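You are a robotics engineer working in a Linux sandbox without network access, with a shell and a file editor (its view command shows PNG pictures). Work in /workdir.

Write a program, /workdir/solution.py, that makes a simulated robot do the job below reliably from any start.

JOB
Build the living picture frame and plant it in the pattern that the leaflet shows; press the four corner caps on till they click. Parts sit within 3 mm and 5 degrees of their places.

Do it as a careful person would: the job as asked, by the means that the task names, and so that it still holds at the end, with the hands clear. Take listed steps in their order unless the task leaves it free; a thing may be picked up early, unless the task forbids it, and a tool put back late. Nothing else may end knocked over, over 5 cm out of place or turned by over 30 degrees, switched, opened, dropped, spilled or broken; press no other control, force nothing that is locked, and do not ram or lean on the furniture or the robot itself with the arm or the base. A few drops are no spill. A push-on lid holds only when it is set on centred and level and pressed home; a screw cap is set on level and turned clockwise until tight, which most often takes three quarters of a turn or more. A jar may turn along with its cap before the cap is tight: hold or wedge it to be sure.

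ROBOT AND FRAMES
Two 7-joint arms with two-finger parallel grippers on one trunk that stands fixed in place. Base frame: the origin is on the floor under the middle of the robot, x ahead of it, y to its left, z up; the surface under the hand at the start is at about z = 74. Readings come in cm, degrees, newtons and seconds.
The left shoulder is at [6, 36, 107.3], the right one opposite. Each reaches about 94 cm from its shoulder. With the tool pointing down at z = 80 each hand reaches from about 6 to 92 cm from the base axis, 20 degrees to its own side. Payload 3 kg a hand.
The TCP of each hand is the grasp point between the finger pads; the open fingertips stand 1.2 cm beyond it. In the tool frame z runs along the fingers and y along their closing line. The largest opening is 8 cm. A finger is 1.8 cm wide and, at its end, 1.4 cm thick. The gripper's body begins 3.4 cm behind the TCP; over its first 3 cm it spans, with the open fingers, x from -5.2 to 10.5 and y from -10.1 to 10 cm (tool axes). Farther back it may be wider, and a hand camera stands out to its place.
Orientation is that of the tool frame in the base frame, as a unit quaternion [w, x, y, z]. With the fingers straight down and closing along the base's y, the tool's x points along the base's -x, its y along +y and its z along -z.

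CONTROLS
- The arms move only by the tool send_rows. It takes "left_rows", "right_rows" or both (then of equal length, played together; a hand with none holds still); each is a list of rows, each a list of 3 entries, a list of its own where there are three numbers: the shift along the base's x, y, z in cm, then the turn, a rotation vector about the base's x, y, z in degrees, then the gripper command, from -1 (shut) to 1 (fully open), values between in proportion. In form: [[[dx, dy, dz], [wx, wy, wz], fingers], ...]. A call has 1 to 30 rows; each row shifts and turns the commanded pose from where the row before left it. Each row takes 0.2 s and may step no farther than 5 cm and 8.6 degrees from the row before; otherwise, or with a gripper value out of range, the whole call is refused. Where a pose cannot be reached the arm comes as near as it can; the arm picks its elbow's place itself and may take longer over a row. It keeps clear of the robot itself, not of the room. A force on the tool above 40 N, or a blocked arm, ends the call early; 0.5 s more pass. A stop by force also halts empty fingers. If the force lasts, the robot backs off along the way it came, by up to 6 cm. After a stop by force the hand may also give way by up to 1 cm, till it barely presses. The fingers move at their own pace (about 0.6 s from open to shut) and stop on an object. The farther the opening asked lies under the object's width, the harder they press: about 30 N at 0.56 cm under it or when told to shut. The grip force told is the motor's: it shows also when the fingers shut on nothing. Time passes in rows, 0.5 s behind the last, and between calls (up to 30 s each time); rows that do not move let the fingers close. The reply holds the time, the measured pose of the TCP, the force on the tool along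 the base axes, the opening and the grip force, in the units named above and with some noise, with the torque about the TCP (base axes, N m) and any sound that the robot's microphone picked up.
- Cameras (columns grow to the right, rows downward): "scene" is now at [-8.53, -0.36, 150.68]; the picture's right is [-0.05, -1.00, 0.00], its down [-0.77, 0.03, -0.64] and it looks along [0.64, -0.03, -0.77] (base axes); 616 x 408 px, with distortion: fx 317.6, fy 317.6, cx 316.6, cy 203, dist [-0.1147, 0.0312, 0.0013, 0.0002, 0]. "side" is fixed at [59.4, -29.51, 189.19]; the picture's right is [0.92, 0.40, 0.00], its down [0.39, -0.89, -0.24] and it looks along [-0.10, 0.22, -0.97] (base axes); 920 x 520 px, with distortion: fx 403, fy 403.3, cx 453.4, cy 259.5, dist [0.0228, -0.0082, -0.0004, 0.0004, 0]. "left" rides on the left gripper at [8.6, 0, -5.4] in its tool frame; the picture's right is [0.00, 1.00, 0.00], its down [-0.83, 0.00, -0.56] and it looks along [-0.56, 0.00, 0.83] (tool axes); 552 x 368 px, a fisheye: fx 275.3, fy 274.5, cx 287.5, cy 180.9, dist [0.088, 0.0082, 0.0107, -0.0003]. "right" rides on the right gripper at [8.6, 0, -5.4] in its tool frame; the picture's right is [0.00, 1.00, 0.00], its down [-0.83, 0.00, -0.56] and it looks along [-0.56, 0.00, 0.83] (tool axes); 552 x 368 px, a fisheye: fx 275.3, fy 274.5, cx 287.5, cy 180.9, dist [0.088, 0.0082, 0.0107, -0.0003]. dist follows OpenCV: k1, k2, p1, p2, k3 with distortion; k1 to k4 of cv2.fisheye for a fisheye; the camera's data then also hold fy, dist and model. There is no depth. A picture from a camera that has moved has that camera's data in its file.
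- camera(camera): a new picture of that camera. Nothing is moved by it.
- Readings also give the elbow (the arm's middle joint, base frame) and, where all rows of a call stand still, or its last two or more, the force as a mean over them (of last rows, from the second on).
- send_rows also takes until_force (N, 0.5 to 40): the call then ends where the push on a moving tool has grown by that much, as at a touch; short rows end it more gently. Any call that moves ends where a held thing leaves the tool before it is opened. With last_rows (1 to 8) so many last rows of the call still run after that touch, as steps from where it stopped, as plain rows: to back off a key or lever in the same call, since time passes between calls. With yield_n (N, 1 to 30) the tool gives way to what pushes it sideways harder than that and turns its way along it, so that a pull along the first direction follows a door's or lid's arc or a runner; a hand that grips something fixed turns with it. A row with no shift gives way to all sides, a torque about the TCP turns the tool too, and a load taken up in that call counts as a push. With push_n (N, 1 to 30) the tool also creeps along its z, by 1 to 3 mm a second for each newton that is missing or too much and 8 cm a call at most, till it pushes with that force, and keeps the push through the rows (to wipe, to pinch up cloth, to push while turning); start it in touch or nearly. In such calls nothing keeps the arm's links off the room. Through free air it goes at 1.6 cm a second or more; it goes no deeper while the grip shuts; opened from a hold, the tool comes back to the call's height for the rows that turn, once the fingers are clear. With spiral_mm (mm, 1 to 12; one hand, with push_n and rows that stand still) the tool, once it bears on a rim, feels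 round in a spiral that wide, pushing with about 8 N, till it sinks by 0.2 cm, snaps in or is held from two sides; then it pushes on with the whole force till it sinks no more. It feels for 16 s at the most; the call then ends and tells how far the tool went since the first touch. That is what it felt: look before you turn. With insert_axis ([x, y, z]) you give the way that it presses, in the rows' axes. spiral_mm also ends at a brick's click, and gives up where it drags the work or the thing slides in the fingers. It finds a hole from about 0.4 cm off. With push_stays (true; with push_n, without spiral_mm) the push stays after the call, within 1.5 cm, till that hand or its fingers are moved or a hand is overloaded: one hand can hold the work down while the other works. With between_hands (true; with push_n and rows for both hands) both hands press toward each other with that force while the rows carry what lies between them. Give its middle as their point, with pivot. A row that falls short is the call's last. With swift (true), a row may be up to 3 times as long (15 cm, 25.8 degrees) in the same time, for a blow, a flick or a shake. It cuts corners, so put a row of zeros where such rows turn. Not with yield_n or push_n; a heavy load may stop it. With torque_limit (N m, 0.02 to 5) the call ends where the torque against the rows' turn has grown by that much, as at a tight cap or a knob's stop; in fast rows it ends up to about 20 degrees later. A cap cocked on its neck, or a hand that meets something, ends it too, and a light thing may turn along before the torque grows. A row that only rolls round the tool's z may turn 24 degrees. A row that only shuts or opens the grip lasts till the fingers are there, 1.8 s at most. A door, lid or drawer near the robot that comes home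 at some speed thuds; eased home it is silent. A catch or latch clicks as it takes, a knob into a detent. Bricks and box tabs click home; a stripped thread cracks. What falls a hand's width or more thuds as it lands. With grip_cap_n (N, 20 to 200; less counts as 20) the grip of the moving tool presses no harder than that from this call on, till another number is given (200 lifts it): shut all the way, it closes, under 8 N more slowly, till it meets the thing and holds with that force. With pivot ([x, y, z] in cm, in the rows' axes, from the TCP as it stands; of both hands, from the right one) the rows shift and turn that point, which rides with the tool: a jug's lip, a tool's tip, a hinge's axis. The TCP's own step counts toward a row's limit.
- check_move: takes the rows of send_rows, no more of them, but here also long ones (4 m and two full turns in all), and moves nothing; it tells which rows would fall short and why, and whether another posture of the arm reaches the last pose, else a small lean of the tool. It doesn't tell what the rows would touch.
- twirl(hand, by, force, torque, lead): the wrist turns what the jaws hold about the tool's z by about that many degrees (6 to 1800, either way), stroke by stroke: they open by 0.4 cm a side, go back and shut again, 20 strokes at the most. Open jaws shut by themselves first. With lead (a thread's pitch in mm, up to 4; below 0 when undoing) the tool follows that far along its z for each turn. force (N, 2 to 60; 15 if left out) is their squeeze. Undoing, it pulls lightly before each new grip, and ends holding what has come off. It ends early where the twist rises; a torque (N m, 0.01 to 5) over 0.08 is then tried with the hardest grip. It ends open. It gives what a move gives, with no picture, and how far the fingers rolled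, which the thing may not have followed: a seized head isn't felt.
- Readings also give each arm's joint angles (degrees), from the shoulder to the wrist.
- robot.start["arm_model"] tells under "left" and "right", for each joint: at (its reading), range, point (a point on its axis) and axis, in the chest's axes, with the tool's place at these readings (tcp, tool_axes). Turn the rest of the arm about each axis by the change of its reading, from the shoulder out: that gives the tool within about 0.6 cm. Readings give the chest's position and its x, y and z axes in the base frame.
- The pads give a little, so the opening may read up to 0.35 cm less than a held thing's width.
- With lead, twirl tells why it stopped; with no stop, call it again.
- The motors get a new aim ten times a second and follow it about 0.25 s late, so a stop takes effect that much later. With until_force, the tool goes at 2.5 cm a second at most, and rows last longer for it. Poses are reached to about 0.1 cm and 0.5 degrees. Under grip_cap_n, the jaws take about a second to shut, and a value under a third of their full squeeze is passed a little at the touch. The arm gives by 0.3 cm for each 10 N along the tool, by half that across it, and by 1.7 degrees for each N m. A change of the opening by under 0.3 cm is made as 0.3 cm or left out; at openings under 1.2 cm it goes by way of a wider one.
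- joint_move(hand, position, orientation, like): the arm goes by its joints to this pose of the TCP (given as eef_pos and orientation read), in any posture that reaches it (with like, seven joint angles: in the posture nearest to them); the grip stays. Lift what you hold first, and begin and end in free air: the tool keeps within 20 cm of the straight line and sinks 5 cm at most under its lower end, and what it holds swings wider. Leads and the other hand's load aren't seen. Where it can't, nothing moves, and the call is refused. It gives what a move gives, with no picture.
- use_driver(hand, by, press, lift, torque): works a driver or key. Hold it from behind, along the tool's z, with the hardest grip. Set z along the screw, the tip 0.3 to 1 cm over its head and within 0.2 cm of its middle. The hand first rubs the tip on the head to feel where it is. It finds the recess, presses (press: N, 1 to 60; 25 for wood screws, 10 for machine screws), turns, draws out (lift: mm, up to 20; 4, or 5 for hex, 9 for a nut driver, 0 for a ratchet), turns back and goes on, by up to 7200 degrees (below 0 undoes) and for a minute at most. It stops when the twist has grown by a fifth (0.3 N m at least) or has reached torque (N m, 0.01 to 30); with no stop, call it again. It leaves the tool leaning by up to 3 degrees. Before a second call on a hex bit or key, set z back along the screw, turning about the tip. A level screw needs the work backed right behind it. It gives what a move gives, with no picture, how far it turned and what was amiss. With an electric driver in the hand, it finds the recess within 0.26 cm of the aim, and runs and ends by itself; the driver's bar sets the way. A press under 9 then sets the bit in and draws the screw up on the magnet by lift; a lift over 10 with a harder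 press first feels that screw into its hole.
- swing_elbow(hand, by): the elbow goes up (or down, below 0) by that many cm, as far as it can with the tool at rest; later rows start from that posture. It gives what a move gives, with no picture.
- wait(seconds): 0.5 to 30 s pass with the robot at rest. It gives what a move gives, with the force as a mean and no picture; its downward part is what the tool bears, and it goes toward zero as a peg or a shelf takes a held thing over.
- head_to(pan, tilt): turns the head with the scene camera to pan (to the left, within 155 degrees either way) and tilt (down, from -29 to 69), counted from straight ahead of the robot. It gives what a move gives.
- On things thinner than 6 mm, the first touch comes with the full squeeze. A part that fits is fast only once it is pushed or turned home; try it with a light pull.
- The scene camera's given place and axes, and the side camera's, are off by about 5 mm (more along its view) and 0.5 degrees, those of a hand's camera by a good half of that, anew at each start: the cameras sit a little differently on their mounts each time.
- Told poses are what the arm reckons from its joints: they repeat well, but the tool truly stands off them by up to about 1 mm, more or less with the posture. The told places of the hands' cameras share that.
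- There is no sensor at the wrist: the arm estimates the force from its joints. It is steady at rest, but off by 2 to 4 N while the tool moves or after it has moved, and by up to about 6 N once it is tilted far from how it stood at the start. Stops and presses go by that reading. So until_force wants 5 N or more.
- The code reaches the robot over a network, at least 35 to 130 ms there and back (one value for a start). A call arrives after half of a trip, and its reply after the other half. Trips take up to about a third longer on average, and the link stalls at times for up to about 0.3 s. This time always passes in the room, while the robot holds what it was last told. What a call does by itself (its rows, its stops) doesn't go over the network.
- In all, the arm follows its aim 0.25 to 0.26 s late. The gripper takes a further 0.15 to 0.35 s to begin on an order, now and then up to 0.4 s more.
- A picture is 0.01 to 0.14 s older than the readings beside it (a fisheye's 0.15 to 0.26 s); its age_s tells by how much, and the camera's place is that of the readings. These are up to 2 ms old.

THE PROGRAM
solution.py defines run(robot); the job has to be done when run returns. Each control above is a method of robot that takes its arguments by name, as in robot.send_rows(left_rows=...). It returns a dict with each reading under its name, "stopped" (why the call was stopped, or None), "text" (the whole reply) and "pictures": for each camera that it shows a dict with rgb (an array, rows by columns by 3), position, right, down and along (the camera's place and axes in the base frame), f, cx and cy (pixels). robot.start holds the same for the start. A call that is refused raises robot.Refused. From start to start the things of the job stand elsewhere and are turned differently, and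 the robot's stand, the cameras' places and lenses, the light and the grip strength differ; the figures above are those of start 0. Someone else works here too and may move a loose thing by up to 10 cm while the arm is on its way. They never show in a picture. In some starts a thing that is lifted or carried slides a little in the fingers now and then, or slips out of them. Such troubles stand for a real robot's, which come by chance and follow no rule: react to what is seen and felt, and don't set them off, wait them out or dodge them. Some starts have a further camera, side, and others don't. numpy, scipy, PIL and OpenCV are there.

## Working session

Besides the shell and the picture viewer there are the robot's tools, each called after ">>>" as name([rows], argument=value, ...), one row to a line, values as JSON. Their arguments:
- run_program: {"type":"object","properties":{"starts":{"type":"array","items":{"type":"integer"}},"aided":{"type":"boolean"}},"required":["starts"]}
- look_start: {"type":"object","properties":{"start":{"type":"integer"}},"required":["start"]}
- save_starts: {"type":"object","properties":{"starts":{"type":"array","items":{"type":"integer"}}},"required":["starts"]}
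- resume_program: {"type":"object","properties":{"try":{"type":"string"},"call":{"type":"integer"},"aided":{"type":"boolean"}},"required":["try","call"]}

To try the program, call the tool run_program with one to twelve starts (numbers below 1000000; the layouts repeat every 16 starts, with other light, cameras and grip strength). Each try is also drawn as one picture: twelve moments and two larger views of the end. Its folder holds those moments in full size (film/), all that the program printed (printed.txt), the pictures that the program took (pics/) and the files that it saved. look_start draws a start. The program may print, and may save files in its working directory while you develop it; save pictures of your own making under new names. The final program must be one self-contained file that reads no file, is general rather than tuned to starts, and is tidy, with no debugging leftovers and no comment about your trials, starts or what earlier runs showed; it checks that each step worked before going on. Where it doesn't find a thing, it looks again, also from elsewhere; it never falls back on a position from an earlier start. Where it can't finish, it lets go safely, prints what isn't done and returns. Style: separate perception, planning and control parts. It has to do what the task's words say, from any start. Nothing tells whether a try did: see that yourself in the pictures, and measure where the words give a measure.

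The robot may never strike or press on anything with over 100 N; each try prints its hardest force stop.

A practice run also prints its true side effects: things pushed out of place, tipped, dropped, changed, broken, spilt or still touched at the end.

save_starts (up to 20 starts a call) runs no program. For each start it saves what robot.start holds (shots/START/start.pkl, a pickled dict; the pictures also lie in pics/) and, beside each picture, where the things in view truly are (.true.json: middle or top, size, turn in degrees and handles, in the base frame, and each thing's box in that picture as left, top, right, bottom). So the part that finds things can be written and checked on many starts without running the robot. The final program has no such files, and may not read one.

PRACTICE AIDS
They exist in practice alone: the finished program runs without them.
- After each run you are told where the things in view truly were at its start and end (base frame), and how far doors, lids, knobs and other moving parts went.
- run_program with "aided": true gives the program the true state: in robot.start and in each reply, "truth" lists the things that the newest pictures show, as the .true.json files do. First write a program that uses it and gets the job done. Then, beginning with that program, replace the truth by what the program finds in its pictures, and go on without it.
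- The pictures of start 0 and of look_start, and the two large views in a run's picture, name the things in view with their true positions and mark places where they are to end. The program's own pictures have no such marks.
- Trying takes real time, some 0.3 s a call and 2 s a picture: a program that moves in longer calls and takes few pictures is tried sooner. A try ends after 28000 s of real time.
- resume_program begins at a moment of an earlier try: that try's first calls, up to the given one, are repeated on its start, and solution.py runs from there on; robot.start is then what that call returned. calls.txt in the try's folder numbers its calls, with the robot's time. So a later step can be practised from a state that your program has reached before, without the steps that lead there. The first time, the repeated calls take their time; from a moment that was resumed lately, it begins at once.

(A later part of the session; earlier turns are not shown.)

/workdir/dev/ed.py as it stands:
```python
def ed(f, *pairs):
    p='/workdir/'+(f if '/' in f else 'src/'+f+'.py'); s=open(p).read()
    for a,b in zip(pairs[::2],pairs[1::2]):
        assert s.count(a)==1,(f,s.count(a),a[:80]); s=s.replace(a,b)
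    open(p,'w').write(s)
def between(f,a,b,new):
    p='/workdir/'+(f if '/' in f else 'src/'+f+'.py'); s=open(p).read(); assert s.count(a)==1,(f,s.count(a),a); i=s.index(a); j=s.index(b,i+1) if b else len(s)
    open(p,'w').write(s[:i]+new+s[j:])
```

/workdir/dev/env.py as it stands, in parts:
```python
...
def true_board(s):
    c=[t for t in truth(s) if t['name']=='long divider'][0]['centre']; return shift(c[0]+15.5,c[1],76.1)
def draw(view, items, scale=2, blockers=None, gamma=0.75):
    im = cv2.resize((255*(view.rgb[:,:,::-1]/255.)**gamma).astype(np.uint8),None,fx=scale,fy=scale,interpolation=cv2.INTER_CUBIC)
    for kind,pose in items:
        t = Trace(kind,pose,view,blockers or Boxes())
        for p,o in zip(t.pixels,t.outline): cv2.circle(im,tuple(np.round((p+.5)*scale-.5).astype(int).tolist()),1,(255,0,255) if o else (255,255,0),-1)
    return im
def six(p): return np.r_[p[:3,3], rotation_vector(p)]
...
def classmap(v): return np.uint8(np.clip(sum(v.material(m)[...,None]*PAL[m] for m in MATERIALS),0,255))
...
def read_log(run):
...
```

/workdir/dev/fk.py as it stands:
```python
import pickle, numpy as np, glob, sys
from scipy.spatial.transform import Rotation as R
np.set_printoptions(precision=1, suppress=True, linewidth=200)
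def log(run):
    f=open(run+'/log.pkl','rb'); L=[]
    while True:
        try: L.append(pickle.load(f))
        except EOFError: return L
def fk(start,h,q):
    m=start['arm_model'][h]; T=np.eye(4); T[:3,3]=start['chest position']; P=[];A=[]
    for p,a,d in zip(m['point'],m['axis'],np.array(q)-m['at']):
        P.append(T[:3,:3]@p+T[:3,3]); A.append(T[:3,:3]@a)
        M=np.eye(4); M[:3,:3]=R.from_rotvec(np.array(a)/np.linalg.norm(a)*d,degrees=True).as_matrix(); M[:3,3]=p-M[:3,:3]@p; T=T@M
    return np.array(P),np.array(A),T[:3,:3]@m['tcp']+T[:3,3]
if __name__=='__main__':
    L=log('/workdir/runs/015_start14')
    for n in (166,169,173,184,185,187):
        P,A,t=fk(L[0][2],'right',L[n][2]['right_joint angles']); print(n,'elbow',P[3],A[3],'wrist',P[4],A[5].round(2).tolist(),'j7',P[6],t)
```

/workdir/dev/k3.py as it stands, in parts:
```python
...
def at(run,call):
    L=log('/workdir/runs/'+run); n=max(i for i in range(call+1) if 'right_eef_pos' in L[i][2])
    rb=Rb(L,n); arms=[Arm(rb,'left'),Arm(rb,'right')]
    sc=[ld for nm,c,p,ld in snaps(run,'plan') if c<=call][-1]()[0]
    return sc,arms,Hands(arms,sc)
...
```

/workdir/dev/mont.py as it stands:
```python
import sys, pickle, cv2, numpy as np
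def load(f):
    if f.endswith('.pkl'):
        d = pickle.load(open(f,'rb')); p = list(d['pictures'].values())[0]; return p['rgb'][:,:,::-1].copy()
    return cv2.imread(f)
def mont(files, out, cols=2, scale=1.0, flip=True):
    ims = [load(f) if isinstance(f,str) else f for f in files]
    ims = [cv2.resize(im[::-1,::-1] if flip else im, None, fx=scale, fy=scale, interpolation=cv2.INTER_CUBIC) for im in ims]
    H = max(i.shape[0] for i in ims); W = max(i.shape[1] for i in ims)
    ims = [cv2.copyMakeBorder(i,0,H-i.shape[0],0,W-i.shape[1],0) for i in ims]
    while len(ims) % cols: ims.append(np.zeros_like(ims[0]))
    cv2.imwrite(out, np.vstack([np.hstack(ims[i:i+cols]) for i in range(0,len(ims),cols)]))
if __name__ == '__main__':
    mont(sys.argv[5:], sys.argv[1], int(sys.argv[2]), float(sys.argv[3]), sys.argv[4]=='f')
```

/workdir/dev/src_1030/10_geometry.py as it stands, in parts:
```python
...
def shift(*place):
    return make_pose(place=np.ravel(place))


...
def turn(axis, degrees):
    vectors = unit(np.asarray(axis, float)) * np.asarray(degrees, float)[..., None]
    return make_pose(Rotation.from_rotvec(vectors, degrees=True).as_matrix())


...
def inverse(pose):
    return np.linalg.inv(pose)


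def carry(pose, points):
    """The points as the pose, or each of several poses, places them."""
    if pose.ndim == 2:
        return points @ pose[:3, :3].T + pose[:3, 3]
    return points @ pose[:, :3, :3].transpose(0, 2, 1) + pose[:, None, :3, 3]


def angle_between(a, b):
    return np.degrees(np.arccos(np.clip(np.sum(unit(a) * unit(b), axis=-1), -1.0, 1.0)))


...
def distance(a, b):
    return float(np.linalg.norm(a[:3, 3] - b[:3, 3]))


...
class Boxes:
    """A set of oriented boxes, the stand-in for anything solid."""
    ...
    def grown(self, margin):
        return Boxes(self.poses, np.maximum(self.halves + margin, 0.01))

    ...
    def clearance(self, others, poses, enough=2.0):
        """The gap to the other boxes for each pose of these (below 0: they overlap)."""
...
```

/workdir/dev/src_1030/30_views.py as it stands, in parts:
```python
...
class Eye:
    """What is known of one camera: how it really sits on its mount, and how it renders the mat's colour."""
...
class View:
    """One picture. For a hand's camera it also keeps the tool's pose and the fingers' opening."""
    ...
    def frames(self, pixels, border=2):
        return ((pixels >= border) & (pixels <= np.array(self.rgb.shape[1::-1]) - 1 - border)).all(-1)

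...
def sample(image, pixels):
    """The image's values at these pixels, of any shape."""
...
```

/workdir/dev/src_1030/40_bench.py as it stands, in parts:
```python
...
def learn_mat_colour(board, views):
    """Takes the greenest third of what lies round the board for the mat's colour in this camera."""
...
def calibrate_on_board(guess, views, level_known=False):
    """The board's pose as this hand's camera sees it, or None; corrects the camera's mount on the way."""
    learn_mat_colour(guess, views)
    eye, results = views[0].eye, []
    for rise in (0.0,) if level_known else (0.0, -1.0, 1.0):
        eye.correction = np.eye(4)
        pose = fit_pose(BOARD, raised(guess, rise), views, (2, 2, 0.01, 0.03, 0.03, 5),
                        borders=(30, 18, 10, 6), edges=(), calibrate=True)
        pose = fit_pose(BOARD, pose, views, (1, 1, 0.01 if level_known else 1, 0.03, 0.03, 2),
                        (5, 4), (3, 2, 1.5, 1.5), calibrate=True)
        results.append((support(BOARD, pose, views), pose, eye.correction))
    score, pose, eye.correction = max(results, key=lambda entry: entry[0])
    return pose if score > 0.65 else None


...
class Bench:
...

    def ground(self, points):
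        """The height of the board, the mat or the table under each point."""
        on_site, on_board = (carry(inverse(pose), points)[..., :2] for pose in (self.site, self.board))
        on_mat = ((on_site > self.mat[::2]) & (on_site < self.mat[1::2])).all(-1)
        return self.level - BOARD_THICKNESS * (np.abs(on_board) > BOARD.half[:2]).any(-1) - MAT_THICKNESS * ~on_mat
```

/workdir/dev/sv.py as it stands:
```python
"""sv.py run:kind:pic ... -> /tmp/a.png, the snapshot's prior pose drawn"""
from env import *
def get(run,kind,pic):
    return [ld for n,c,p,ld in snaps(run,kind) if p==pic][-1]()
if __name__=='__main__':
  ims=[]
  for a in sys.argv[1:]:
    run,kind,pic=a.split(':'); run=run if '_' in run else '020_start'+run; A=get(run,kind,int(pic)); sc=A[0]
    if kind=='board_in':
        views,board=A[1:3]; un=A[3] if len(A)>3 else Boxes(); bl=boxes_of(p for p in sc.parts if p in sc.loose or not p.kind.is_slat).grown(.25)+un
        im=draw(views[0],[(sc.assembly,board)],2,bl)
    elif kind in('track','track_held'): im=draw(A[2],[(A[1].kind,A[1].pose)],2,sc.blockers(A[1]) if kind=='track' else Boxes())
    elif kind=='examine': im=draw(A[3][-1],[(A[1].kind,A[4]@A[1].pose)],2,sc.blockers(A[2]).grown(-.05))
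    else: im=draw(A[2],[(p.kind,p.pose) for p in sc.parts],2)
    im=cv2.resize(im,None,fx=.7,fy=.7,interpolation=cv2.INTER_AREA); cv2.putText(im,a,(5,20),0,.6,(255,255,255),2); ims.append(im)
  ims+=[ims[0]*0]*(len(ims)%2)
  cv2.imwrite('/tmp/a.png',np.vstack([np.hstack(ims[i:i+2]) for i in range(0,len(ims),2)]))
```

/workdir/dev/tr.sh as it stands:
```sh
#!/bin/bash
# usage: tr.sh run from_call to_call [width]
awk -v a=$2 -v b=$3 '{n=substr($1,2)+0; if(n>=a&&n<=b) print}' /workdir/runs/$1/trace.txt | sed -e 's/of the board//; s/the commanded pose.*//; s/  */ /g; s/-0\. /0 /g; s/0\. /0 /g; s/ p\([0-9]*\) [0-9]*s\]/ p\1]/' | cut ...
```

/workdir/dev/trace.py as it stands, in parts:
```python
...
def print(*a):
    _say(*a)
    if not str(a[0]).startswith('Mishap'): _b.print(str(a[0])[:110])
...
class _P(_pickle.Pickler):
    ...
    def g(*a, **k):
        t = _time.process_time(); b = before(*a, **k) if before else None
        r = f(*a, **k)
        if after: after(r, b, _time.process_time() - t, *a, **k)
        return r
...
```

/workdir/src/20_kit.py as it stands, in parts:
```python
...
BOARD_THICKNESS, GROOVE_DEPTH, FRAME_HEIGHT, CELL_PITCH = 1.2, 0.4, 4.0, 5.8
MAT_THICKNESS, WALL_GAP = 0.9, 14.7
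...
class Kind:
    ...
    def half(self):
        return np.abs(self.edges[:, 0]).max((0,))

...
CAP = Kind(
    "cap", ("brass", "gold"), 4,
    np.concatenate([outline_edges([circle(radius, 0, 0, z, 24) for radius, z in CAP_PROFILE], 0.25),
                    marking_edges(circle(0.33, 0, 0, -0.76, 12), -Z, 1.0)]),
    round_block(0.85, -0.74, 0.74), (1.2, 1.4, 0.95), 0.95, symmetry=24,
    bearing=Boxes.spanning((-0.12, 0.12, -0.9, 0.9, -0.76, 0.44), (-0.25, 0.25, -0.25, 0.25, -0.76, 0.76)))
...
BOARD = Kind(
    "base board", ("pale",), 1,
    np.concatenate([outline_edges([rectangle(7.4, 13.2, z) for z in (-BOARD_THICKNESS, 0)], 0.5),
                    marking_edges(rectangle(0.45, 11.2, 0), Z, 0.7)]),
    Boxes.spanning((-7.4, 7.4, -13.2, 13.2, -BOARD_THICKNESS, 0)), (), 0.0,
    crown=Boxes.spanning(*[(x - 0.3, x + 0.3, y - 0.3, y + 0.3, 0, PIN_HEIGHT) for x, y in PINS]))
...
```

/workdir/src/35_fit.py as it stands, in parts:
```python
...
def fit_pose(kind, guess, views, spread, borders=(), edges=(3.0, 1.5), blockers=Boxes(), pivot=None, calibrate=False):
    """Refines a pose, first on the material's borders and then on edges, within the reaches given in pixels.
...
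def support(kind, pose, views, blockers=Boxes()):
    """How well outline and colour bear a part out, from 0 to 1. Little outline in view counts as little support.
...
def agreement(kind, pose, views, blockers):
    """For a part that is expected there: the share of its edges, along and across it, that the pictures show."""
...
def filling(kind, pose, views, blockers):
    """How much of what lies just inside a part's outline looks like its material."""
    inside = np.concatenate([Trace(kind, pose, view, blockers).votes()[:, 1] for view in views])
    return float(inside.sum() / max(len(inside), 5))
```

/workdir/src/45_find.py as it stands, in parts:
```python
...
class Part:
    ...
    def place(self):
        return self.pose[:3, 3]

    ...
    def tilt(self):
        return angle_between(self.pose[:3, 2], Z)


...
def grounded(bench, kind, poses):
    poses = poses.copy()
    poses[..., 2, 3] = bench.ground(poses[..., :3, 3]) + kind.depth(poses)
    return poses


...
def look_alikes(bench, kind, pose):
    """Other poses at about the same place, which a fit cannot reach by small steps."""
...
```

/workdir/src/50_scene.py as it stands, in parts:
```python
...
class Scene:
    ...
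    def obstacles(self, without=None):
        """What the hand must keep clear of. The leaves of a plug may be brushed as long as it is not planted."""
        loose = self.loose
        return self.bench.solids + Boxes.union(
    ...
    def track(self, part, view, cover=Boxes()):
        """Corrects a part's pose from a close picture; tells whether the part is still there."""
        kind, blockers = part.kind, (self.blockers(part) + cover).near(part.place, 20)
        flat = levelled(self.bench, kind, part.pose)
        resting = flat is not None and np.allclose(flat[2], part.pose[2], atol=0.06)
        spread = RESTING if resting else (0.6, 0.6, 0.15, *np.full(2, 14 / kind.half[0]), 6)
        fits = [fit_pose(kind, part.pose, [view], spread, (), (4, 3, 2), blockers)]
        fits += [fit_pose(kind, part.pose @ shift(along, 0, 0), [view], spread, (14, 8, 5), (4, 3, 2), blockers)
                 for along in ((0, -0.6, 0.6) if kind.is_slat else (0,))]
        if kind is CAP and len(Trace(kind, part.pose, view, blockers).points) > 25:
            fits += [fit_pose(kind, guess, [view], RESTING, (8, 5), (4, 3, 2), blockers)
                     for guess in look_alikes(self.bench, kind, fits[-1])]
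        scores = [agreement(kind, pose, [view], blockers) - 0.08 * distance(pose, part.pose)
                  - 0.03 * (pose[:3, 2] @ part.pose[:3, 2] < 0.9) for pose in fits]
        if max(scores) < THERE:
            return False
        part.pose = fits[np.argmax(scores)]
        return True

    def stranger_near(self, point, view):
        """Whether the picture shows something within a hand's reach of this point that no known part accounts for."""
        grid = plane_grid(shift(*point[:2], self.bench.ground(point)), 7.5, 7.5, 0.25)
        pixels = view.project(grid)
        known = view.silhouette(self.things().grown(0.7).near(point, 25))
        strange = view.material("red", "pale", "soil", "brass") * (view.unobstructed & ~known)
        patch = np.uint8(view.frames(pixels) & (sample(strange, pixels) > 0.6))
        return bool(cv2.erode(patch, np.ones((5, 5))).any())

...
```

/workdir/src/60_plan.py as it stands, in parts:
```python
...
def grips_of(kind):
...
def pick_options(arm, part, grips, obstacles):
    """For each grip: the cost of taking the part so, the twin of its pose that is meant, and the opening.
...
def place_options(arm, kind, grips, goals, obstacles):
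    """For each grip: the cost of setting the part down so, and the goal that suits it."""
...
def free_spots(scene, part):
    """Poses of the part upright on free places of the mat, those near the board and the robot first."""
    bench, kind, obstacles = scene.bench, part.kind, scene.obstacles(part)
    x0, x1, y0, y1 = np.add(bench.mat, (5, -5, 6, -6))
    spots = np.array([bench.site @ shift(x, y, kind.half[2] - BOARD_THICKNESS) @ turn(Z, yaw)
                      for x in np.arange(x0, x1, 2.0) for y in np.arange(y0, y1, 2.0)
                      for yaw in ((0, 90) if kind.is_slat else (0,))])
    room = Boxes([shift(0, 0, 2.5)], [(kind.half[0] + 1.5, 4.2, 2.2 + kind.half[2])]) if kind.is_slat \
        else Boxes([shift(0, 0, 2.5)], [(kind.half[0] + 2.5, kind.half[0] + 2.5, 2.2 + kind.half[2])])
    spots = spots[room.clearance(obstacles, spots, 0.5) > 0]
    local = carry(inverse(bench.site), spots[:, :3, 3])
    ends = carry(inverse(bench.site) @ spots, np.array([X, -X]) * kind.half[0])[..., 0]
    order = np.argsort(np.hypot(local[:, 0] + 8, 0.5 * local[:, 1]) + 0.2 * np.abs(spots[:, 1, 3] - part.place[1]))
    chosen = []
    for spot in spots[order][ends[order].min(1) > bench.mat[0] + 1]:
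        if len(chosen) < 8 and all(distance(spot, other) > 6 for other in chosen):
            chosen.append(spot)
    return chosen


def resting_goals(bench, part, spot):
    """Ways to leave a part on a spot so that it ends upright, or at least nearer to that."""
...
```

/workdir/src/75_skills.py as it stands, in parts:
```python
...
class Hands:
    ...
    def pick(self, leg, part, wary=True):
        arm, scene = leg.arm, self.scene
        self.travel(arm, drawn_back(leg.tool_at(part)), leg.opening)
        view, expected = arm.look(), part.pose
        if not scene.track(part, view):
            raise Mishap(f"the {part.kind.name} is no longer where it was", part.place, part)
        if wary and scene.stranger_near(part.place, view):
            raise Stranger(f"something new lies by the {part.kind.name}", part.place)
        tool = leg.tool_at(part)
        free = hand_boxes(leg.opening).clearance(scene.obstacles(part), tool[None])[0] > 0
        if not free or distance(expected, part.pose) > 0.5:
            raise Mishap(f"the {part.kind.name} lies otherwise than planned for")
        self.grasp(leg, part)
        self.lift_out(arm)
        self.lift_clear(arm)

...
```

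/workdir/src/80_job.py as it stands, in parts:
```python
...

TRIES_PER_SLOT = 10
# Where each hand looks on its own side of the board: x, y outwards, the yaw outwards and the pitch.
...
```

```bash
cd /workdir; dev/tr.sh 023_start41 0 100 200; dev/tr.sh 022_start41 0 60 200; python3 dev/anom.py 023 | grep -v start41 | cut -c1-900
```

```text
[13 p4] cal [72. 0.56 76.06 0.01 0.02 -0.21] [-0.1 -0.22 0.33 0.12 -0.05 -0.03] 4
[17 p4] touch 76.13
[17 p4] cal [72. 0.56 76.13 0.01 0.03 -0.22] [-0.1 -0.18 0.27 0.14 -0.04 -0.02] 4
[49 p14] cal None [ 0.04 0.15 -0.77 -0.11 0.21 0 ] 4
[63 p18] cal None [ 0.05 0.19 -0.8 -0.05 0.2 -0.04] 8
[75 p22] cal None [ 0.03 0.18 -0.81 -0.06 0.24 0.01] 12
[75 p22] Stopped, because the right hand cannot make out the base board. Not in place: any of the parts.
[77 p23] END cpu 4 MB 207
[14 p4] cal [72.02 0.57 76.07 0.01 0.02 -0.2 ] [-0.11 -0.24 0.34 0.05 -0.05 -0.03] 4
[18 p4] touch 76.13
[18 p4] cal [72.02 0.56 76.13 0.02 0.04 -0.21] [-0.11 -0.2 0.29 0.07 -0.05 -0.02] 4
[49 p14] cal [71.98 0.55 76.03 0.01 0.04 -0.3 ] [ 0.06 0.14 -0.8 -0.13 0.19 0.06] 4
[53 p14] touch 76.09
[53 p14] cal [71.98 0.54 76.09 0.02 0.04 -0.3 ] [ 0.06 0.18 -0.85 -0.12 0.19 0.06] 4
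023_start32 | 283/p48 track False 0.02; 283/p48 M: cap is no longer where it was.; 472/p74 M: plug slipped out of fingers.
023_start33 | 218/p43 spiral; 250/p46 M: something new lies by cap.; 264/p50 M: cap lies otherwise than planned for.; 374/p63 M: something new lies by short divider.; 416/p71 M: something new lies by short divider.; 515/p85 M: plug slipped out of fingers.
023_start34 | 288/p48 M: something new lies by cap.; 553/p83 held [-0.1, 0.1, 5.2] 0.70
023_start36 | 110/p26 board [0.23, -0.02, 0.01]
023_start44 | 150/p32 M: short side slipped out of fingers.; 263/p49 M: cap slipped out of fingers.; 277/p53 examine False; 311/p56 M: fingers did not close on cap.; 389/p69 M: cap lies otherwise than planned for.; 632/p112 M: cap lies otherwise than planned for.
```

```bash
cd /workdir/dev; cat > k5.py <<'E'
from env import *
def views_of(run,hand,first,last):
    L=read_log(run); eye=Eye(); out=[]; k=0; prev=None
    for name,kw,r in L:
        if name=='camera':
            k+=1
            if first<=k<=last and kw['camera']==hand:
                p=r['pictures'][hand]; p['rgb']=cv2.imread(p['file'])[:,:,::-1]; out.append(View(p,eye,prev[hand+'_eef_pos'],prev[hand+'_grip_width']))
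        else: prev=r
    return out
def scores(guess,views):
    learn_mat_colour(guess,views); eye=views[0].eye
    pose = fit_pose(BOARD, guess, views, (2, 2, 0.01, 0.03, 0.03, 5), borders=(30, 18, 10, 6), edges=(), calibrate=True)
    pose = fit_pose(BOARD, pose, views, (1, 1, 1, 0.03, 0.03, 2),(5, 4), (3, 2, 1.5, 1.5), calibrate=True)
    return pose, np.array([support(BOARD,pose,views),agreement(BOARD,pose,views,Boxes()),filling(BOARD,pose,views,Boxes())])
if __name__=='__main__':
  for run in sorted(glob.glob('/workdir/runs/02[023]_*')):
    s=int(run.split('start')[1]); b=true_board(s); o=[]
    for hand,a,z in (('left',1,4),('right',11,14)):
        v=views_of(run,hand,a,z)
        if v: pose,sc=scores(b,v); o.append(sc); v[0].eye.correction=np.eye(4); o.append(scores(b@shift(5,8,0)@turn(Z,20),v)[1])
    print(run[14:],*o)
  v=views_of('/workdir/runs/023_start41','right',11,14); pose,sc=scores(true_board(41),v)
  ims=[draw(x,[(BOARD,pose)],1) for x in v[:2]]; cv2.imwrite('/tmp/a.png',np.vstack([np.hstack(ims),np.hstack([classmap(x) for x in v[:2]])]))
E
python3 k5.py
```

```text
020_start37 [0.97 0.99 0.97] [0.14 0.27 0.57] [0.96 0.98 0.96] [0.13 0.26 0.56]
020_start38 [0.89 0.99 0.83] [0.15 0.3  0.34] [0.93 0.98 0.9 ] [0.14 0.29 0.4 ]
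020_start41 [0.81 0.97 0.7 ] [0.14 0.33 0.29] [0.61 0.99 0.37] [0.18 0.34 0.18]
020_start45 [0.95 0.99 0.95] [0.12 0.22 0.52] [0.97 0.99 0.97] [0.53 0.41 0.69]
020_start46 [0.95 0.97 0.95] [0.58 0.45 0.73] [0.96 0.99 0.96] [0.96 0.99 0.96]
020_start47 [0.85 0.94 0.95] [0.15 0.31 0.45] [0.96 0.99 0.96] [0.57 0.44 0.73]
022_start35 [0.96 0.99 0.95] [0.13 0.25 0.5 ] [0.97 0.99 0.97] [0.13 0.25 0.57]
022_start39 [0.95 0.99 0.95] [0.55 0.5  0.71] [0.96 0.99 0.96] [0.57 0.49 0.72]
022_start41 [0.81 0.98 0.7 ] [0.14 0.34 0.3 ] [0.67 0.97 0.47] [0.28 0.41 0.28]
022_start42 [0.95 0.99 0.95] [0.13 0.24 0.47] [0.95 0.98 0.95] [0.1  0.21 0.49]
022_start44 [0.95 0.99 0.95] [0.15 0.26 0.62] [0.96 0.99 0.96] [0.14 0.27 0.55]
022_start46 [0.95 0.99 0.95] [0.14 0.29 0.45] [0.96 0.99 0.96] [0.54 0.42 0.7 ]
023_start32 [0.96 0.98 0.96] [0.58 0.49 0.75] [0.96 0.99 0.97] [0.14 0.3  0.47]
023_start33 [0.96 0.99 0.97] [0.19 0.35 0.64] [0.96 0.99 0.97] [0.15 0.3  0.46]
023_start34 [0.96 0.98 0.96] [0.13 0.26 0.61] [0.97 0.98 0.96] [0.14 0.28 0.49]
023_start36 [0.93 0.98 0.94] [0.55 0.49 0.71] [0.93 0.98 0.92] [0.54 0.46 0.68]
023_start41 [0.81 0.99 0.7 ] [0.13 0.34 0.29] [0.62 0.98 0.37] [0.31 0.48 0.31]
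023_start44 [0.95 0.99 0.96] [0.14 0.25 0.61] [0.96 0.99 0.96] [0.15 0.27 0.57]
```

View /tmp/a.png

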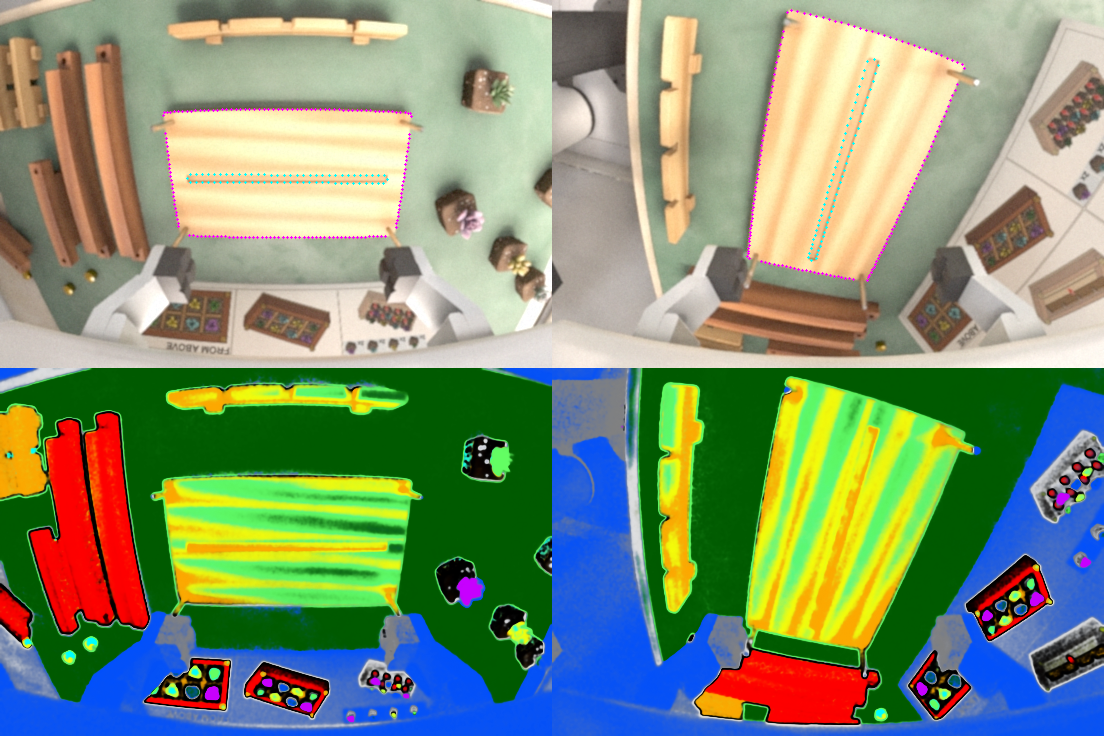

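>>> save_starts(starts=[100,101,102,103,104,105,106,107,108,109,110,111,112,113,114,115,116,117,118,119])

```text
shots/100: start.pkl, pics/000_scene.true.json, pics/000_right.true.json, pics/000_left.true.json, pics/000_side.true.json
shots/101: start.pkl, pics/000_scene.true.json, pics/000_right.true.json, pics/000_left.true.json, pics/000_side.true.json
shots/102: start.pkl, pics/000_scene.true.json, pics/000_right.true.json, pics/000_left.true.json, pics/000_side.true.json
shots/103: start.pkl, pics/000_scene.true.json, pics/000_right.true.json, pics/000_left.true.json, pics/000_side.true.json
shots/104: start.pkl, pics/000_scene.true.json, pics/000_right.true.json, pics/000_left.true.json, pics/000_side.true.json
shots/105: start.pkl, pics/000_scene.true.json, pics/000_right.true.json, pics/000_left.true.json, pics/000_side.true.json
shots/106: start.pkl, pics/000_scene.true.json, pics/000_right.true.json, pics/000_left.true.json, pics/000_side.true.json
shots/107: start.pkl, pics/000_scene.true.json, pics/000_right.true.json, pics/000_left.true.json, pics/000_side.true.json
shots/108: start.pkl, pics/000_scene.true.json, pics/000_right.true.json, pics/000_left.true.json, pics/000_side.true.json
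shots/109: start.pkl, pics/000_scene.true.json, pics/000_right.true.json, pics/000_left.true.json, pics/000_side.true.json
shots/110: start.pkl, pics/000_scene.true.json, pics/000_right.true.json, pics/000_left.true.json, pics/000_side.true.json
shots/111: start.pkl, pics/000_scene.true.json, pics/000_right.true.json, pics/000_left.true.json, pics/000_side.true.json
shots/112: start.pkl, pics/000_scene.true.json, pics/000_right.true.json, pics/000_left.true.json, pics/000_side.true.json
shots/113: start.pkl, pics/000_scene.true.json, pics/000_right.true.json, pics/000_left.true.json, pics/000_side.true.json
shots/114: start.pkl, pics/000_scene.true.json, pics/000_right.true.json, pics/000_left.true.json, pics/000_side.true.json
shots/115: start.pkl, pics/000_scene.true.json, pics/000_right.true.json, pics/000_left.true.json, pics/000_side.true.json
shots/116: start.pkl, pics/000_scene.true.json, pics/000_right.true.json, pics/000_left.true.json, pics/000_side.true.json
shots/117: start.pkl, pics/000_scene.true.json, pics/000_right.true.json, pics/000_left.true.json, pics/000_side.true.json
shots/118: start.pkl, pics/000_scene.true.json, pics/000_right.true.json, pics/000_left.true.json, pics/000_side.true.json
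shots/119: start.pkl, pics/000_scene.true.json, pics/000_right.true.json, pics/000_left.true.json, pics/000_side.true.json
```

```bash
cd /workdir; dev/tr.sh 023_start44 255 470 190
```

```text
[255 p49] track True [-0.07 -0.09 0.01 0 -0.01 -0.06] sup 0.96
[260 p49] hold 1.68
[263 p49] !! [] stopped in row 9 (right hand): the held thing left the tool; 
[263 p49] Mishap: the cap slipped out of the fingers.
[277 p53] examine False 4 [-0.01 -0.04 0 ] [0.04 0.02]
[277 p53] search 1.7s dropped [] new ['cap [76.7, -22.3, 75.8] t90'] missing [] MB 278
[277 p53] PLAN 1.1s cap [86.0, -32.4, 75.7] t0 -> cap at x 6.4, y -12.2 r c3.4 o4.0 k0 g[-0.1, -0.1, 0.8] yaw 25>15 tilt 10>10
[280 p54] track True [-0.09 -0.07 0.01 0 -0.01 -0.17] sup 0.97
[285 p54] hold 1.68
[290 p55] held [-0.01 0 0 0.09 -0.21 -0.02] sup 0.90
[290 p55] board [-0.08 0.01 -0.01] 0.91 [0 -0.05 -0.25]
[294 p55] lined [0.07 0.02] [-0.25 0.02 0.09]
[295 p55] rise 0.18 [ 0.03 0 ] F [ 0.1 -0.9 1.1]
[299 p55] !! ['heard: snap'] None
[303 p55] PLAN 0.5s cap [87.0, -45.2, 75.7] t0 -> cap at x -6.4, y 12.2 r c3.8 o4.0 k0 g[-0.1, -0.3, 0.8] yaw 1>75 tilt 20>20
[306 p56] track True [ 0.03 -0.1 -0.01 0.01 -0.01 74.14] sup 0.98
[311 p56] Mishap: the fingers did not close on the cap.
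[328 p60] search 1.7s dropped [] new ['cap [86.9, -45.2, 75.7] t0'] missing [] MB 278
[328 p60] PLAN 0.5s cap [86.9, -45.2, 75.7] t0 -> cap at x -6.4, y 12.2 r c4.2 o4.0 k0 g[0.0, 0.0, 0.9] yaw -33>45 tilt 20>20
[332 p61] track True [ 0 0.03 0.01 -0.01 0.01 0.04] sup 0.97
[337 p61] hold 1.66
[342 p62] held [-0.01 0 0 0.06 0.21 -0.01] sup 0.90
[342 p62] board [0.13 0 0 ] 0.84 [-0.08 -0.04 -0.26]
[346 p62] lined [0.03 0.02] [-0.27 0.31 0.29]
[347 p62] rise 0.14 [0.03 0.03] F [ 0.1 -0.8 0.4]
[351 p62] !! ['heard: snap'] None
[355 p62] PLAN 11.2s cap [76.7, -22.3, 75.8] t90 -> None r c4.0 o2.5 k0 g[-0.3, 1.1, 0.0] yaw 23>38 tilt 15>0
[358 p63] track True [-0.05 0 0.01 -0.02 -1.18 0 ] sup 0.88
[363 p63] hold 1.68
[368 p64] held [-0.01 0 0 0.02 -0.14 -0.18] sup 0.86
[386 p68] search 1.6s dropped [] new ['cap [58.7, -21.3, 75.8] t90'] missing [] MB 391
[386 p68] PLAN 14.4s cap [58.7, -21.3, 75.8] t90 -> None r c1.4 o4.0 k0 g[-0.0, -0.9, -0.2] yaw 40>-20 tilt 10>10
[389 p69] track True [ 0.03 0 0.04 -5.97 -0.01 179.9 ] sup 0.93
[389 p69] Mishap: the cap lies otherwise than planned for.
[391 p69] PLAN 14.2s cap [58.7, -21.3, 75.8] t90 -> None r c3.3 o4.0 k0 g[0.0, 0.9, -0.2] yaw 44>59 tilt 10>10
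[394 p70] track True [-0.06 0 0.01 -0.01 -6.66 0 ] sup 0.96
[399 p70] hold 1.68
[405 p71] held [ 0 -0.01 0 0.23 -0.03 -0.19] sup 0.87
[423 p75] search 1.8s dropped [] new ['cap [52.9, -19.7, 75.8] t90'] missing [] MB 391
[423 p75] PLAN 14.1s cap [52.9, -19.7, 75.8] t90 -> None r c1.3 o4.0 k0 g[0.0, 0.9, 0.0] yaw 62>62 tilt 0>0
[426 p76] track True [-0.05 0 0.03 0 -1.77 0 ] sup 0.93
[431 p76] hold 1.68
[436 p77] held [ 0.27 0 -0.07 0.06 -2.19 -0.01] sup 0.98
[454 p81] search 1.7s dropped [] new ['cap [60.9, -21.6, 75.8] t90'] missing [] MB 391
[454 p81] PLAN 13.6s cap [60.9, -21.6, 75.8] t90 -> None r c1.3 o4.0 k0 g[0.0, 0.9, 0.0] yaw 62>47 tilt 0>0
[457 p82] track True [-0.04 0 0.07 -0.02 -0.89 0 ] sup 0.85
[462 p82] hold 1.66
[467 p83] held [ 0 -0.01 0 0.11 -0.13 -0.14] sup 0.90
```

```bash
cd /workdir/dev; cat k3.py; cat > c4.py <<'E'
from k3 import *
sc,arms,hands=at('023_start44',423)[:3]
cap=[p for p in sc.loose if p.kind is CAP][0]; print(six(cap.pose),cap.pose[:3,2]); obs=sc.obstacles(cap); bench=sc.bench
print([s[:2,3].round().tolist() for s in free_spots(sc,cap)])
arm=arms[1]; g=grips_of(CAP)[0]; print(len(g.tools),len(grips_of(CAP)[1].tools))
for xy in ((52.9,-19.7),(68,-30),(72,-34),(66,-28)):
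    spot=shift(*xy,75.66); t=time.time()
    pl,_=place_options(arm,CAP,g,resting_goals(bench,cap,spot),obs); t1=time.time()-t
    o=[]
    for yaw in range(0,360,45):
        p=Part(CAP,grounded(bench,CAP,spot@turn(Z,yaw)@turn(Y,90))); t=time.time()
        tk=pick_options(arm,p,g,obs)[0]; o.append((tk+pl).min())
    print(xy,np.isfinite(pl).sum(),np.array(o),'%.1f %.1f'%(t1,time.time()-t))
E
python3 c4.py
```

```text
from env import *
from fk import log
class Rb:
    def __init__(s,L,n): s.start={**L[0][2],**L[n][2]}
def at(run,call):
    L=log('/workdir/runs/'+run); n=max(i for i in range(call+1) if 'right_eef_pos' in L[i][2])
    rb=Rb(L,n); arms=[Arm(rb,'left'),Arm(rb,'right')]
    sc=[ld for nm,c,p,ld in snaps(run,'plan') if c<=call][-1]()[0]
    return sc,arms,Hands(arms,sc)
if __name__=='__main__':
  for run,call in (('020_start46',160),('020_start41',208)):
    sc,arms,h=at(run,call); p=plan_next(sc,arms); leg=p.legs[0]; arm=leg.arm; arm.opening=leg.opening
    goal=drawn_back(leg.tool_at(p.part)); ob=h.surroundings(arm); print(run,goal[:3,3],sc.bench.mat,arm.width,h.route(arm,goal) is not None)
    path=arm.reach.sweep([arm.pose,raised(arm.pose,3),raised(goal,arm.pose[2,3]+3-goal[2,3]),goal]); g=arm.body.clearance(ob,path,2.5)
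    print(g[:3],g[-14:],np.isfinite(arm.reach.strain(path)).all())
    print(hand_boxes(leg.opening).clearance(sc.obstacles(p.part),goal[None]))
[ 52.9 -19.7  75.8  27.7 111.7 111.8] [0.5 0.9 0. ]
[[55.0, -20.0], [61.0, -22.0], [55.0, -26.0], [67.0, -24.0], [61.0, -28.0], [55.0, 10.0], [63.0, 12.0], [73.0, -22.0]]
451 60
(52.9, -19.7) 148 [ 9.5  inf  inf 10.3 10.3  9.   8.4  inf] 0.7 0.4
(68, -30) 141 [8.1 7.1 7.3 7.4 7.7 inf 7.6 7.1] 0.5 0.4
(72, -34) 146 [9.5 8.2 7.2 7.1 8.5 7.1 7.3 7.9] 0.4 0.3
(66, -28) 149 [inf inf 7.3 7.3 inf 8.8 7.2 7.2] 0.6 0.4
```

```bash
cd /workdir; python3 - <<'E'
import sys; sys.path.insert(0,'dev')
from ed import *
between('60_plan','    room = Boxes([shift(0, 0, 2.5)]','    chosen = []','''    x, y = (kind.half[0] + 1.5, 4.2) if kind.is_slat else (kind.half[0] + 2.5, kind.half[0] + 2.5)
    room = Boxes([shift(0, 0, 2.5)], [(x, y, 2.2 + kind.half[2])])
    ends = carry(inverse(bench.site) @ spots, np.array([X, -X]) * kind.half[0])[..., 0]
    spots = spots[(room.clearance(obstacles, spots, 0.5) > 0) & (ends.min(1) > bench.mat[0] + 1)]
    cramped = sum(room.grown((margin, margin, 0)).clearance(obstacles, spots, 0.5) < 0 for margin in (2, 4, 6, 8))
    local = carry(inverse(bench.site), spots[:, :3, 3])
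    costs = np.hypot(local[:, 0] + 8, 0.5 * local[:, 1]) + 0.2 * np.abs(spots[:, 1, 3] - part.place[1])
    costs += cramped * (5.0 if kind is CAP else 1.0)
''')
ed('60_plan','for spot in spots[order][ends[order].min(1) > bench.mat[0] + 1]:','for spot in spots[np.argsort(costs)]:',
'those near the board and the robot first','roomy ones near the board and the robot first')
ed('50_scene','''for guess in look_alikes(self.bench, kind, fits[-1])]
        scores = [agreement(kind, pose, [view], blockers) - 0.08 * distance(pose, part.pose)
                  - 0.03 * (pose[:3, 2] @ part.pose[:3, 2] < 0.9) for pose in fits]
''','''for guess in look_alikes(self.bench, kind, fits[-1]) if part.lean_to(guess) > 25]
        scores = [agreement(kind, pose, [view], blockers) - 0.08 * distance(pose, part.pose)
                  - 0.03 * (part.lean_to(pose) > 25) for pose in fits]
''')
ed('45_find','''        return angle_between(self.pose[:3, 2], Z)
''','''        return self.lean_to(np.eye(4))

    def lean_to(self, pose):
        """The angle between the part's upward axis and that of another pose."""
        return angle_between(self.pose[:3, 2], pose[:3, 2])
''')
ed('75_skills','distance(expected, part.pose) > 0.5:','distance(expected, part.pose) > 0.5 or part.lean_to(expected) > 12:')
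ed('80_job','TRIES_PER_SLOT = 10','TRIES_PER_SLOT = 16')
ed('40_bench','''        results.append((support(BOARD, pose, views), pose, eye.correction))''','''        results.append((agreement(BOARD, pose, views, Boxes()), pose, eye.correction))''','score > 0.65','score > 0.75')
E
cd dev; python3 c4.py | head -2; dev/tr.sh 2>/dev/null; grep -n "something new" ../runs/023_*/trace.txt | cut -c1-120; python3 sv.py 023_start33:stranger_near:46 023_start33:stranger_near:63 023_start33:stranger_near:71 023_start34:stranger_near:48
```

```text
[ 52.9 -19.7  75.8  27.7 111.7 111.8] [0.5 0.9 0. ]
[[59.0, -26.0], [71.0, -28.0], [51.0, -24.0], [73.0, -38.0], [65.0, -24.0], [73.0, -44.0], [79.0, -39.0], [65.0, -30.0]]
../runs/023_start33/trace.txt:78:[250 p46 408s] Mishap: something new lies by the cap.
../runs/023_start33/trace.txt:121:[374 p63 606s] Mishap: something new lies by the short divider.
../runs/023_start33/trace.txt:135:[416 p71 670s] Mishap: something new lies by the short divider.
../runs/023_start34/trace.txt:86:[288 p48 454s] Mishap: something new lies by the cap.
```

View /tmp/a.png

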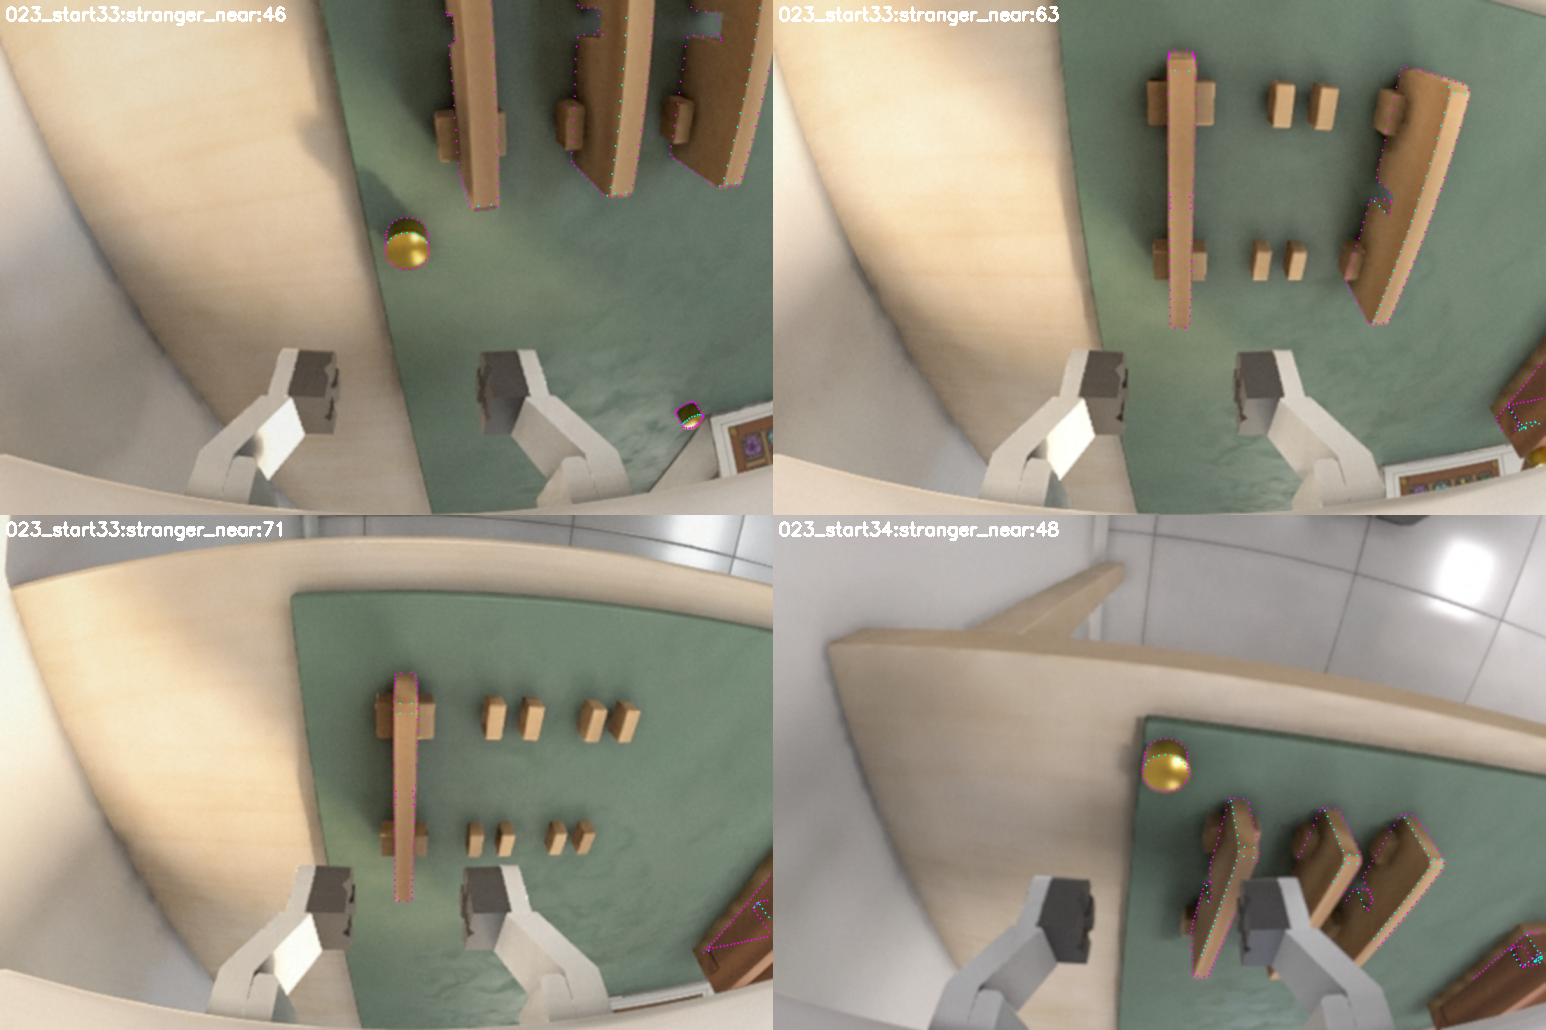

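```bash
cd /workdir; python3 - <<'E'
import sys; sys.path.insert(0,'dev')
from ed import *
ed('50_scene','''        patch = np.uint8(view.frames(pixels) & (sample(strange, pixels) > 0.6))
''','''        patch = np.uint8(view.frames(pixels) & self.bench.on_mat(grid) & (sample(strange, pixels) > 0.6))
''','''shows something within a hand's reach of this point that no known part accounts for."""''','''shows something on the mat round this point that no known part accounts for."""''')
between('40_bench','    def ground(self, points):','','''    def on_mat(self, points):
        on_site = carry(inverse(self.site), points)[..., :2]
        return ((on_site > self.mat[::2]) & (on_site < self.mat[1::2])).all(-1)

    def ground(self, points):
        """The height of the board, the mat or the table under each point."""
        off_board = (np.abs(carry(inverse(self.board), points)[..., :2]) > BOARD.half[:2]).any(-1)
        return self.level - BOARD_THICKNESS * off_board - MAT_THICKNESS * ~self.on_mat(points)
''')
E
ls shots | tr '\n' ' '
```

```text
0 1 10 100 101 102 103 104 105 106 107 108 109 11 110 111 112 113 114 115 116 117 118 119 12 13 14 15 2 3 4 5 6 7 8 9 
```

>>> save_starts(starts=[120,121,122,123,124,125,126,127,128,129,130,131,132,133,134,135,136,137,138,139])

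```text
shots/120: start.pkl, pics/000_scene.true.json, pics/000_right.true.json, pics/000_left.true.json, pics/000_side.true.json
shots/121: start.pkl, pics/000_scene.true.json, pics/000_right.true.json, pics/000_left.true.json, pics/000_side.true.json
shots/122: start.pkl, pics/000_scene.true.json, pics/000_right.true.json, pics/000_left.true.json, pics/000_side.true.json
shots/123: start.pkl, pics/000_scene.true.json, pics/000_right.true.json, pics/000_left.true.json, pics/000_side.true.json
shots/124: start.pkl, pics/000_scene.true.json, pics/000_right.true.json, pics/000_left.true.json, pics/000_side.true.json
shots/125: start.pkl, pics/000_scene.true.json, pics/000_right.true.json, pics/000_left.true.json, pics/000_side.true.json
shots/126: start.pkl, pics/000_scene.true.json, pics/000_right.true.json, pics/000_left.true.json, pics/000_side.true.json
shots/127: start.pkl, pics/000_scene.true.json, pics/000_right.true.json, pics/000_left.true.json, pics/000_side.true.json
shots/128: start.pkl, pics/000_scene.true.json, pics/000_right.true.json, pics/000_left.true.json, pics/000_side.true.json
shots/129: start.pkl, pics/000_scene.true.json, pics/000_right.true.json, pics/000_left.true.json, pics/000_side.true.json
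shots/130: start.pkl, pics/000_scene.true.json, pics/000_right.true.json, pics/000_left.true.json, pics/000_side.true.json
shots/131: start.pkl, pics/000_scene.true.json, pics/000_right.true.json, pics/000_left.true.json, pics/000_side.true.json
shots/132: start.pkl, pics/000_scene.true.json, pics/000_right.true.json, pics/000_left.true.json, pics/000_side.true.json
shots/133: start.pkl, pics/000_scene.true.json, pics/000_right.true.json, pics/000_left.true.json, pics/000_side.true.json
shots/134: start.pkl, pics/000_scene.true.json, pics/000_right.true.json, pics/000_left.true.json, pics/000_side.true.json
shots/135: start.pkl, pics/000_scene.true.json, pics/000_right.true.json, pics/000_left.true.json, pics/000_side.true.json
shots/136: start.pkl, pics/000_scene.true.json, pics/000_right.true.json, pics/000_left.true.json, pics/000_side.true.json
shots/137: start.pkl, pics/000_scene.true.json, pics/000_right.true.json, pics/000_left.true.json, pics/000_side.true.json
shots/138: start.pkl, pics/000_scene.true.json, pics/000_right.true.json, pics/000_left.true.json, pics/000_side.true.json
shots/139: start.pkl, pics/000_scene.true.json, pics/000_right.true.json, pics/000_left.true.json, pics/000_side.true.json
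```

>>> save_starts(starts=[140,141,142,143,144,145,146,147,148,149,150,151,152,153,154,155,156,157,158,41])

```text
shots/140: start.pkl, pics/000_scene.true.json, pics/000_right.true.json, pics/000_left.true.json, pics/000_side.true.json
shots/141: start.pkl, pics/000_scene.true.json, pics/000_right.true.json, pics/000_left.true.json, pics/000_side.true.json
shots/142: start.pkl, pics/000_scene.true.json, pics/000_right.true.json, pics/000_left.true.json, pics/000_side.true.json
shots/143: start.pkl, pics/000_scene.true.json, pics/000_right.true.json, pics/000_left.true.json, pics/000_side.true.json
shots/144: start.pkl, pics/000_scene.true.json, pics/000_right.true.json, pics/000_left.true.json, pics/000_side.true.json
shots/145: start.pkl, pics/000_scene.true.json, pics/000_right.true.json, pics/000_left.true.json, pics/000_side.true.json
shots/146: start.pkl, pics/000_scene.true.json, pics/000_right.true.json, pics/000_left.true.json, pics/000_side.true.json
shots/147: start.pkl, pics/000_scene.true.json, pics/000_right.true.json, pics/000_left.true.json, pics/000_side.true.json
shots/148: start.pkl, pics/000_scene.true.json, pics/000_right.true.json, pics/000_left.true.json, pics/000_side.true.json
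shots/149: start.pkl, pics/000_scene.true.json, pics/000_right.true.json, pics/000_left.true.json, pics/000_side.true.json
shots/150: start.pkl, pics/000_scene.true.json, pics/000_right.true.json, pics/000_left.true.json, pics/000_side.true.json
shots/151: start.pkl, pics/000_scene.true.json, pics/000_right.true.json, pics/000_left.true.json, pics/000_side.true.json
shots/152: start.pkl, pics/000_scene.true.json, pics/000_right.true.json, pics/000_left.true.json, pics/000_side.true.json
shots/153: start.pkl, pics/000_scene.true.json, pics/000_right.true.json, pics/000_left.true.json, pics/000_side.true.json
shots/154: start.pkl, pics/000_scene.true.json, pics/000_right.true.json, pics/000_left.true.json, pics/000_side.true.json
shots/155: start.pkl, pics/000_scene.true.json, pics/000_right.true.json, pics/000_left.true.json, pics/000_side.true.json
shots/156: start.pkl, pics/000_scene.true.json, pics/000_right.true.json, pics/000_left.true.json, pics/000_side.true.json
shots/157: start.pkl, pics/000_scene.true.json, pics/000_right.true.json, pics/000_left.true.json, pics/000_side.true.json
shots/158: start.pkl, pics/000_scene.true.json, pics/000_right.true.json, pics/000_left.true.json, pics/000_side.true.json
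shots/41: start.pkl, pics/000_scene.true.json, pics/000_right.true.json, pics/000_left.true.json, pics/000_side.true.json
```

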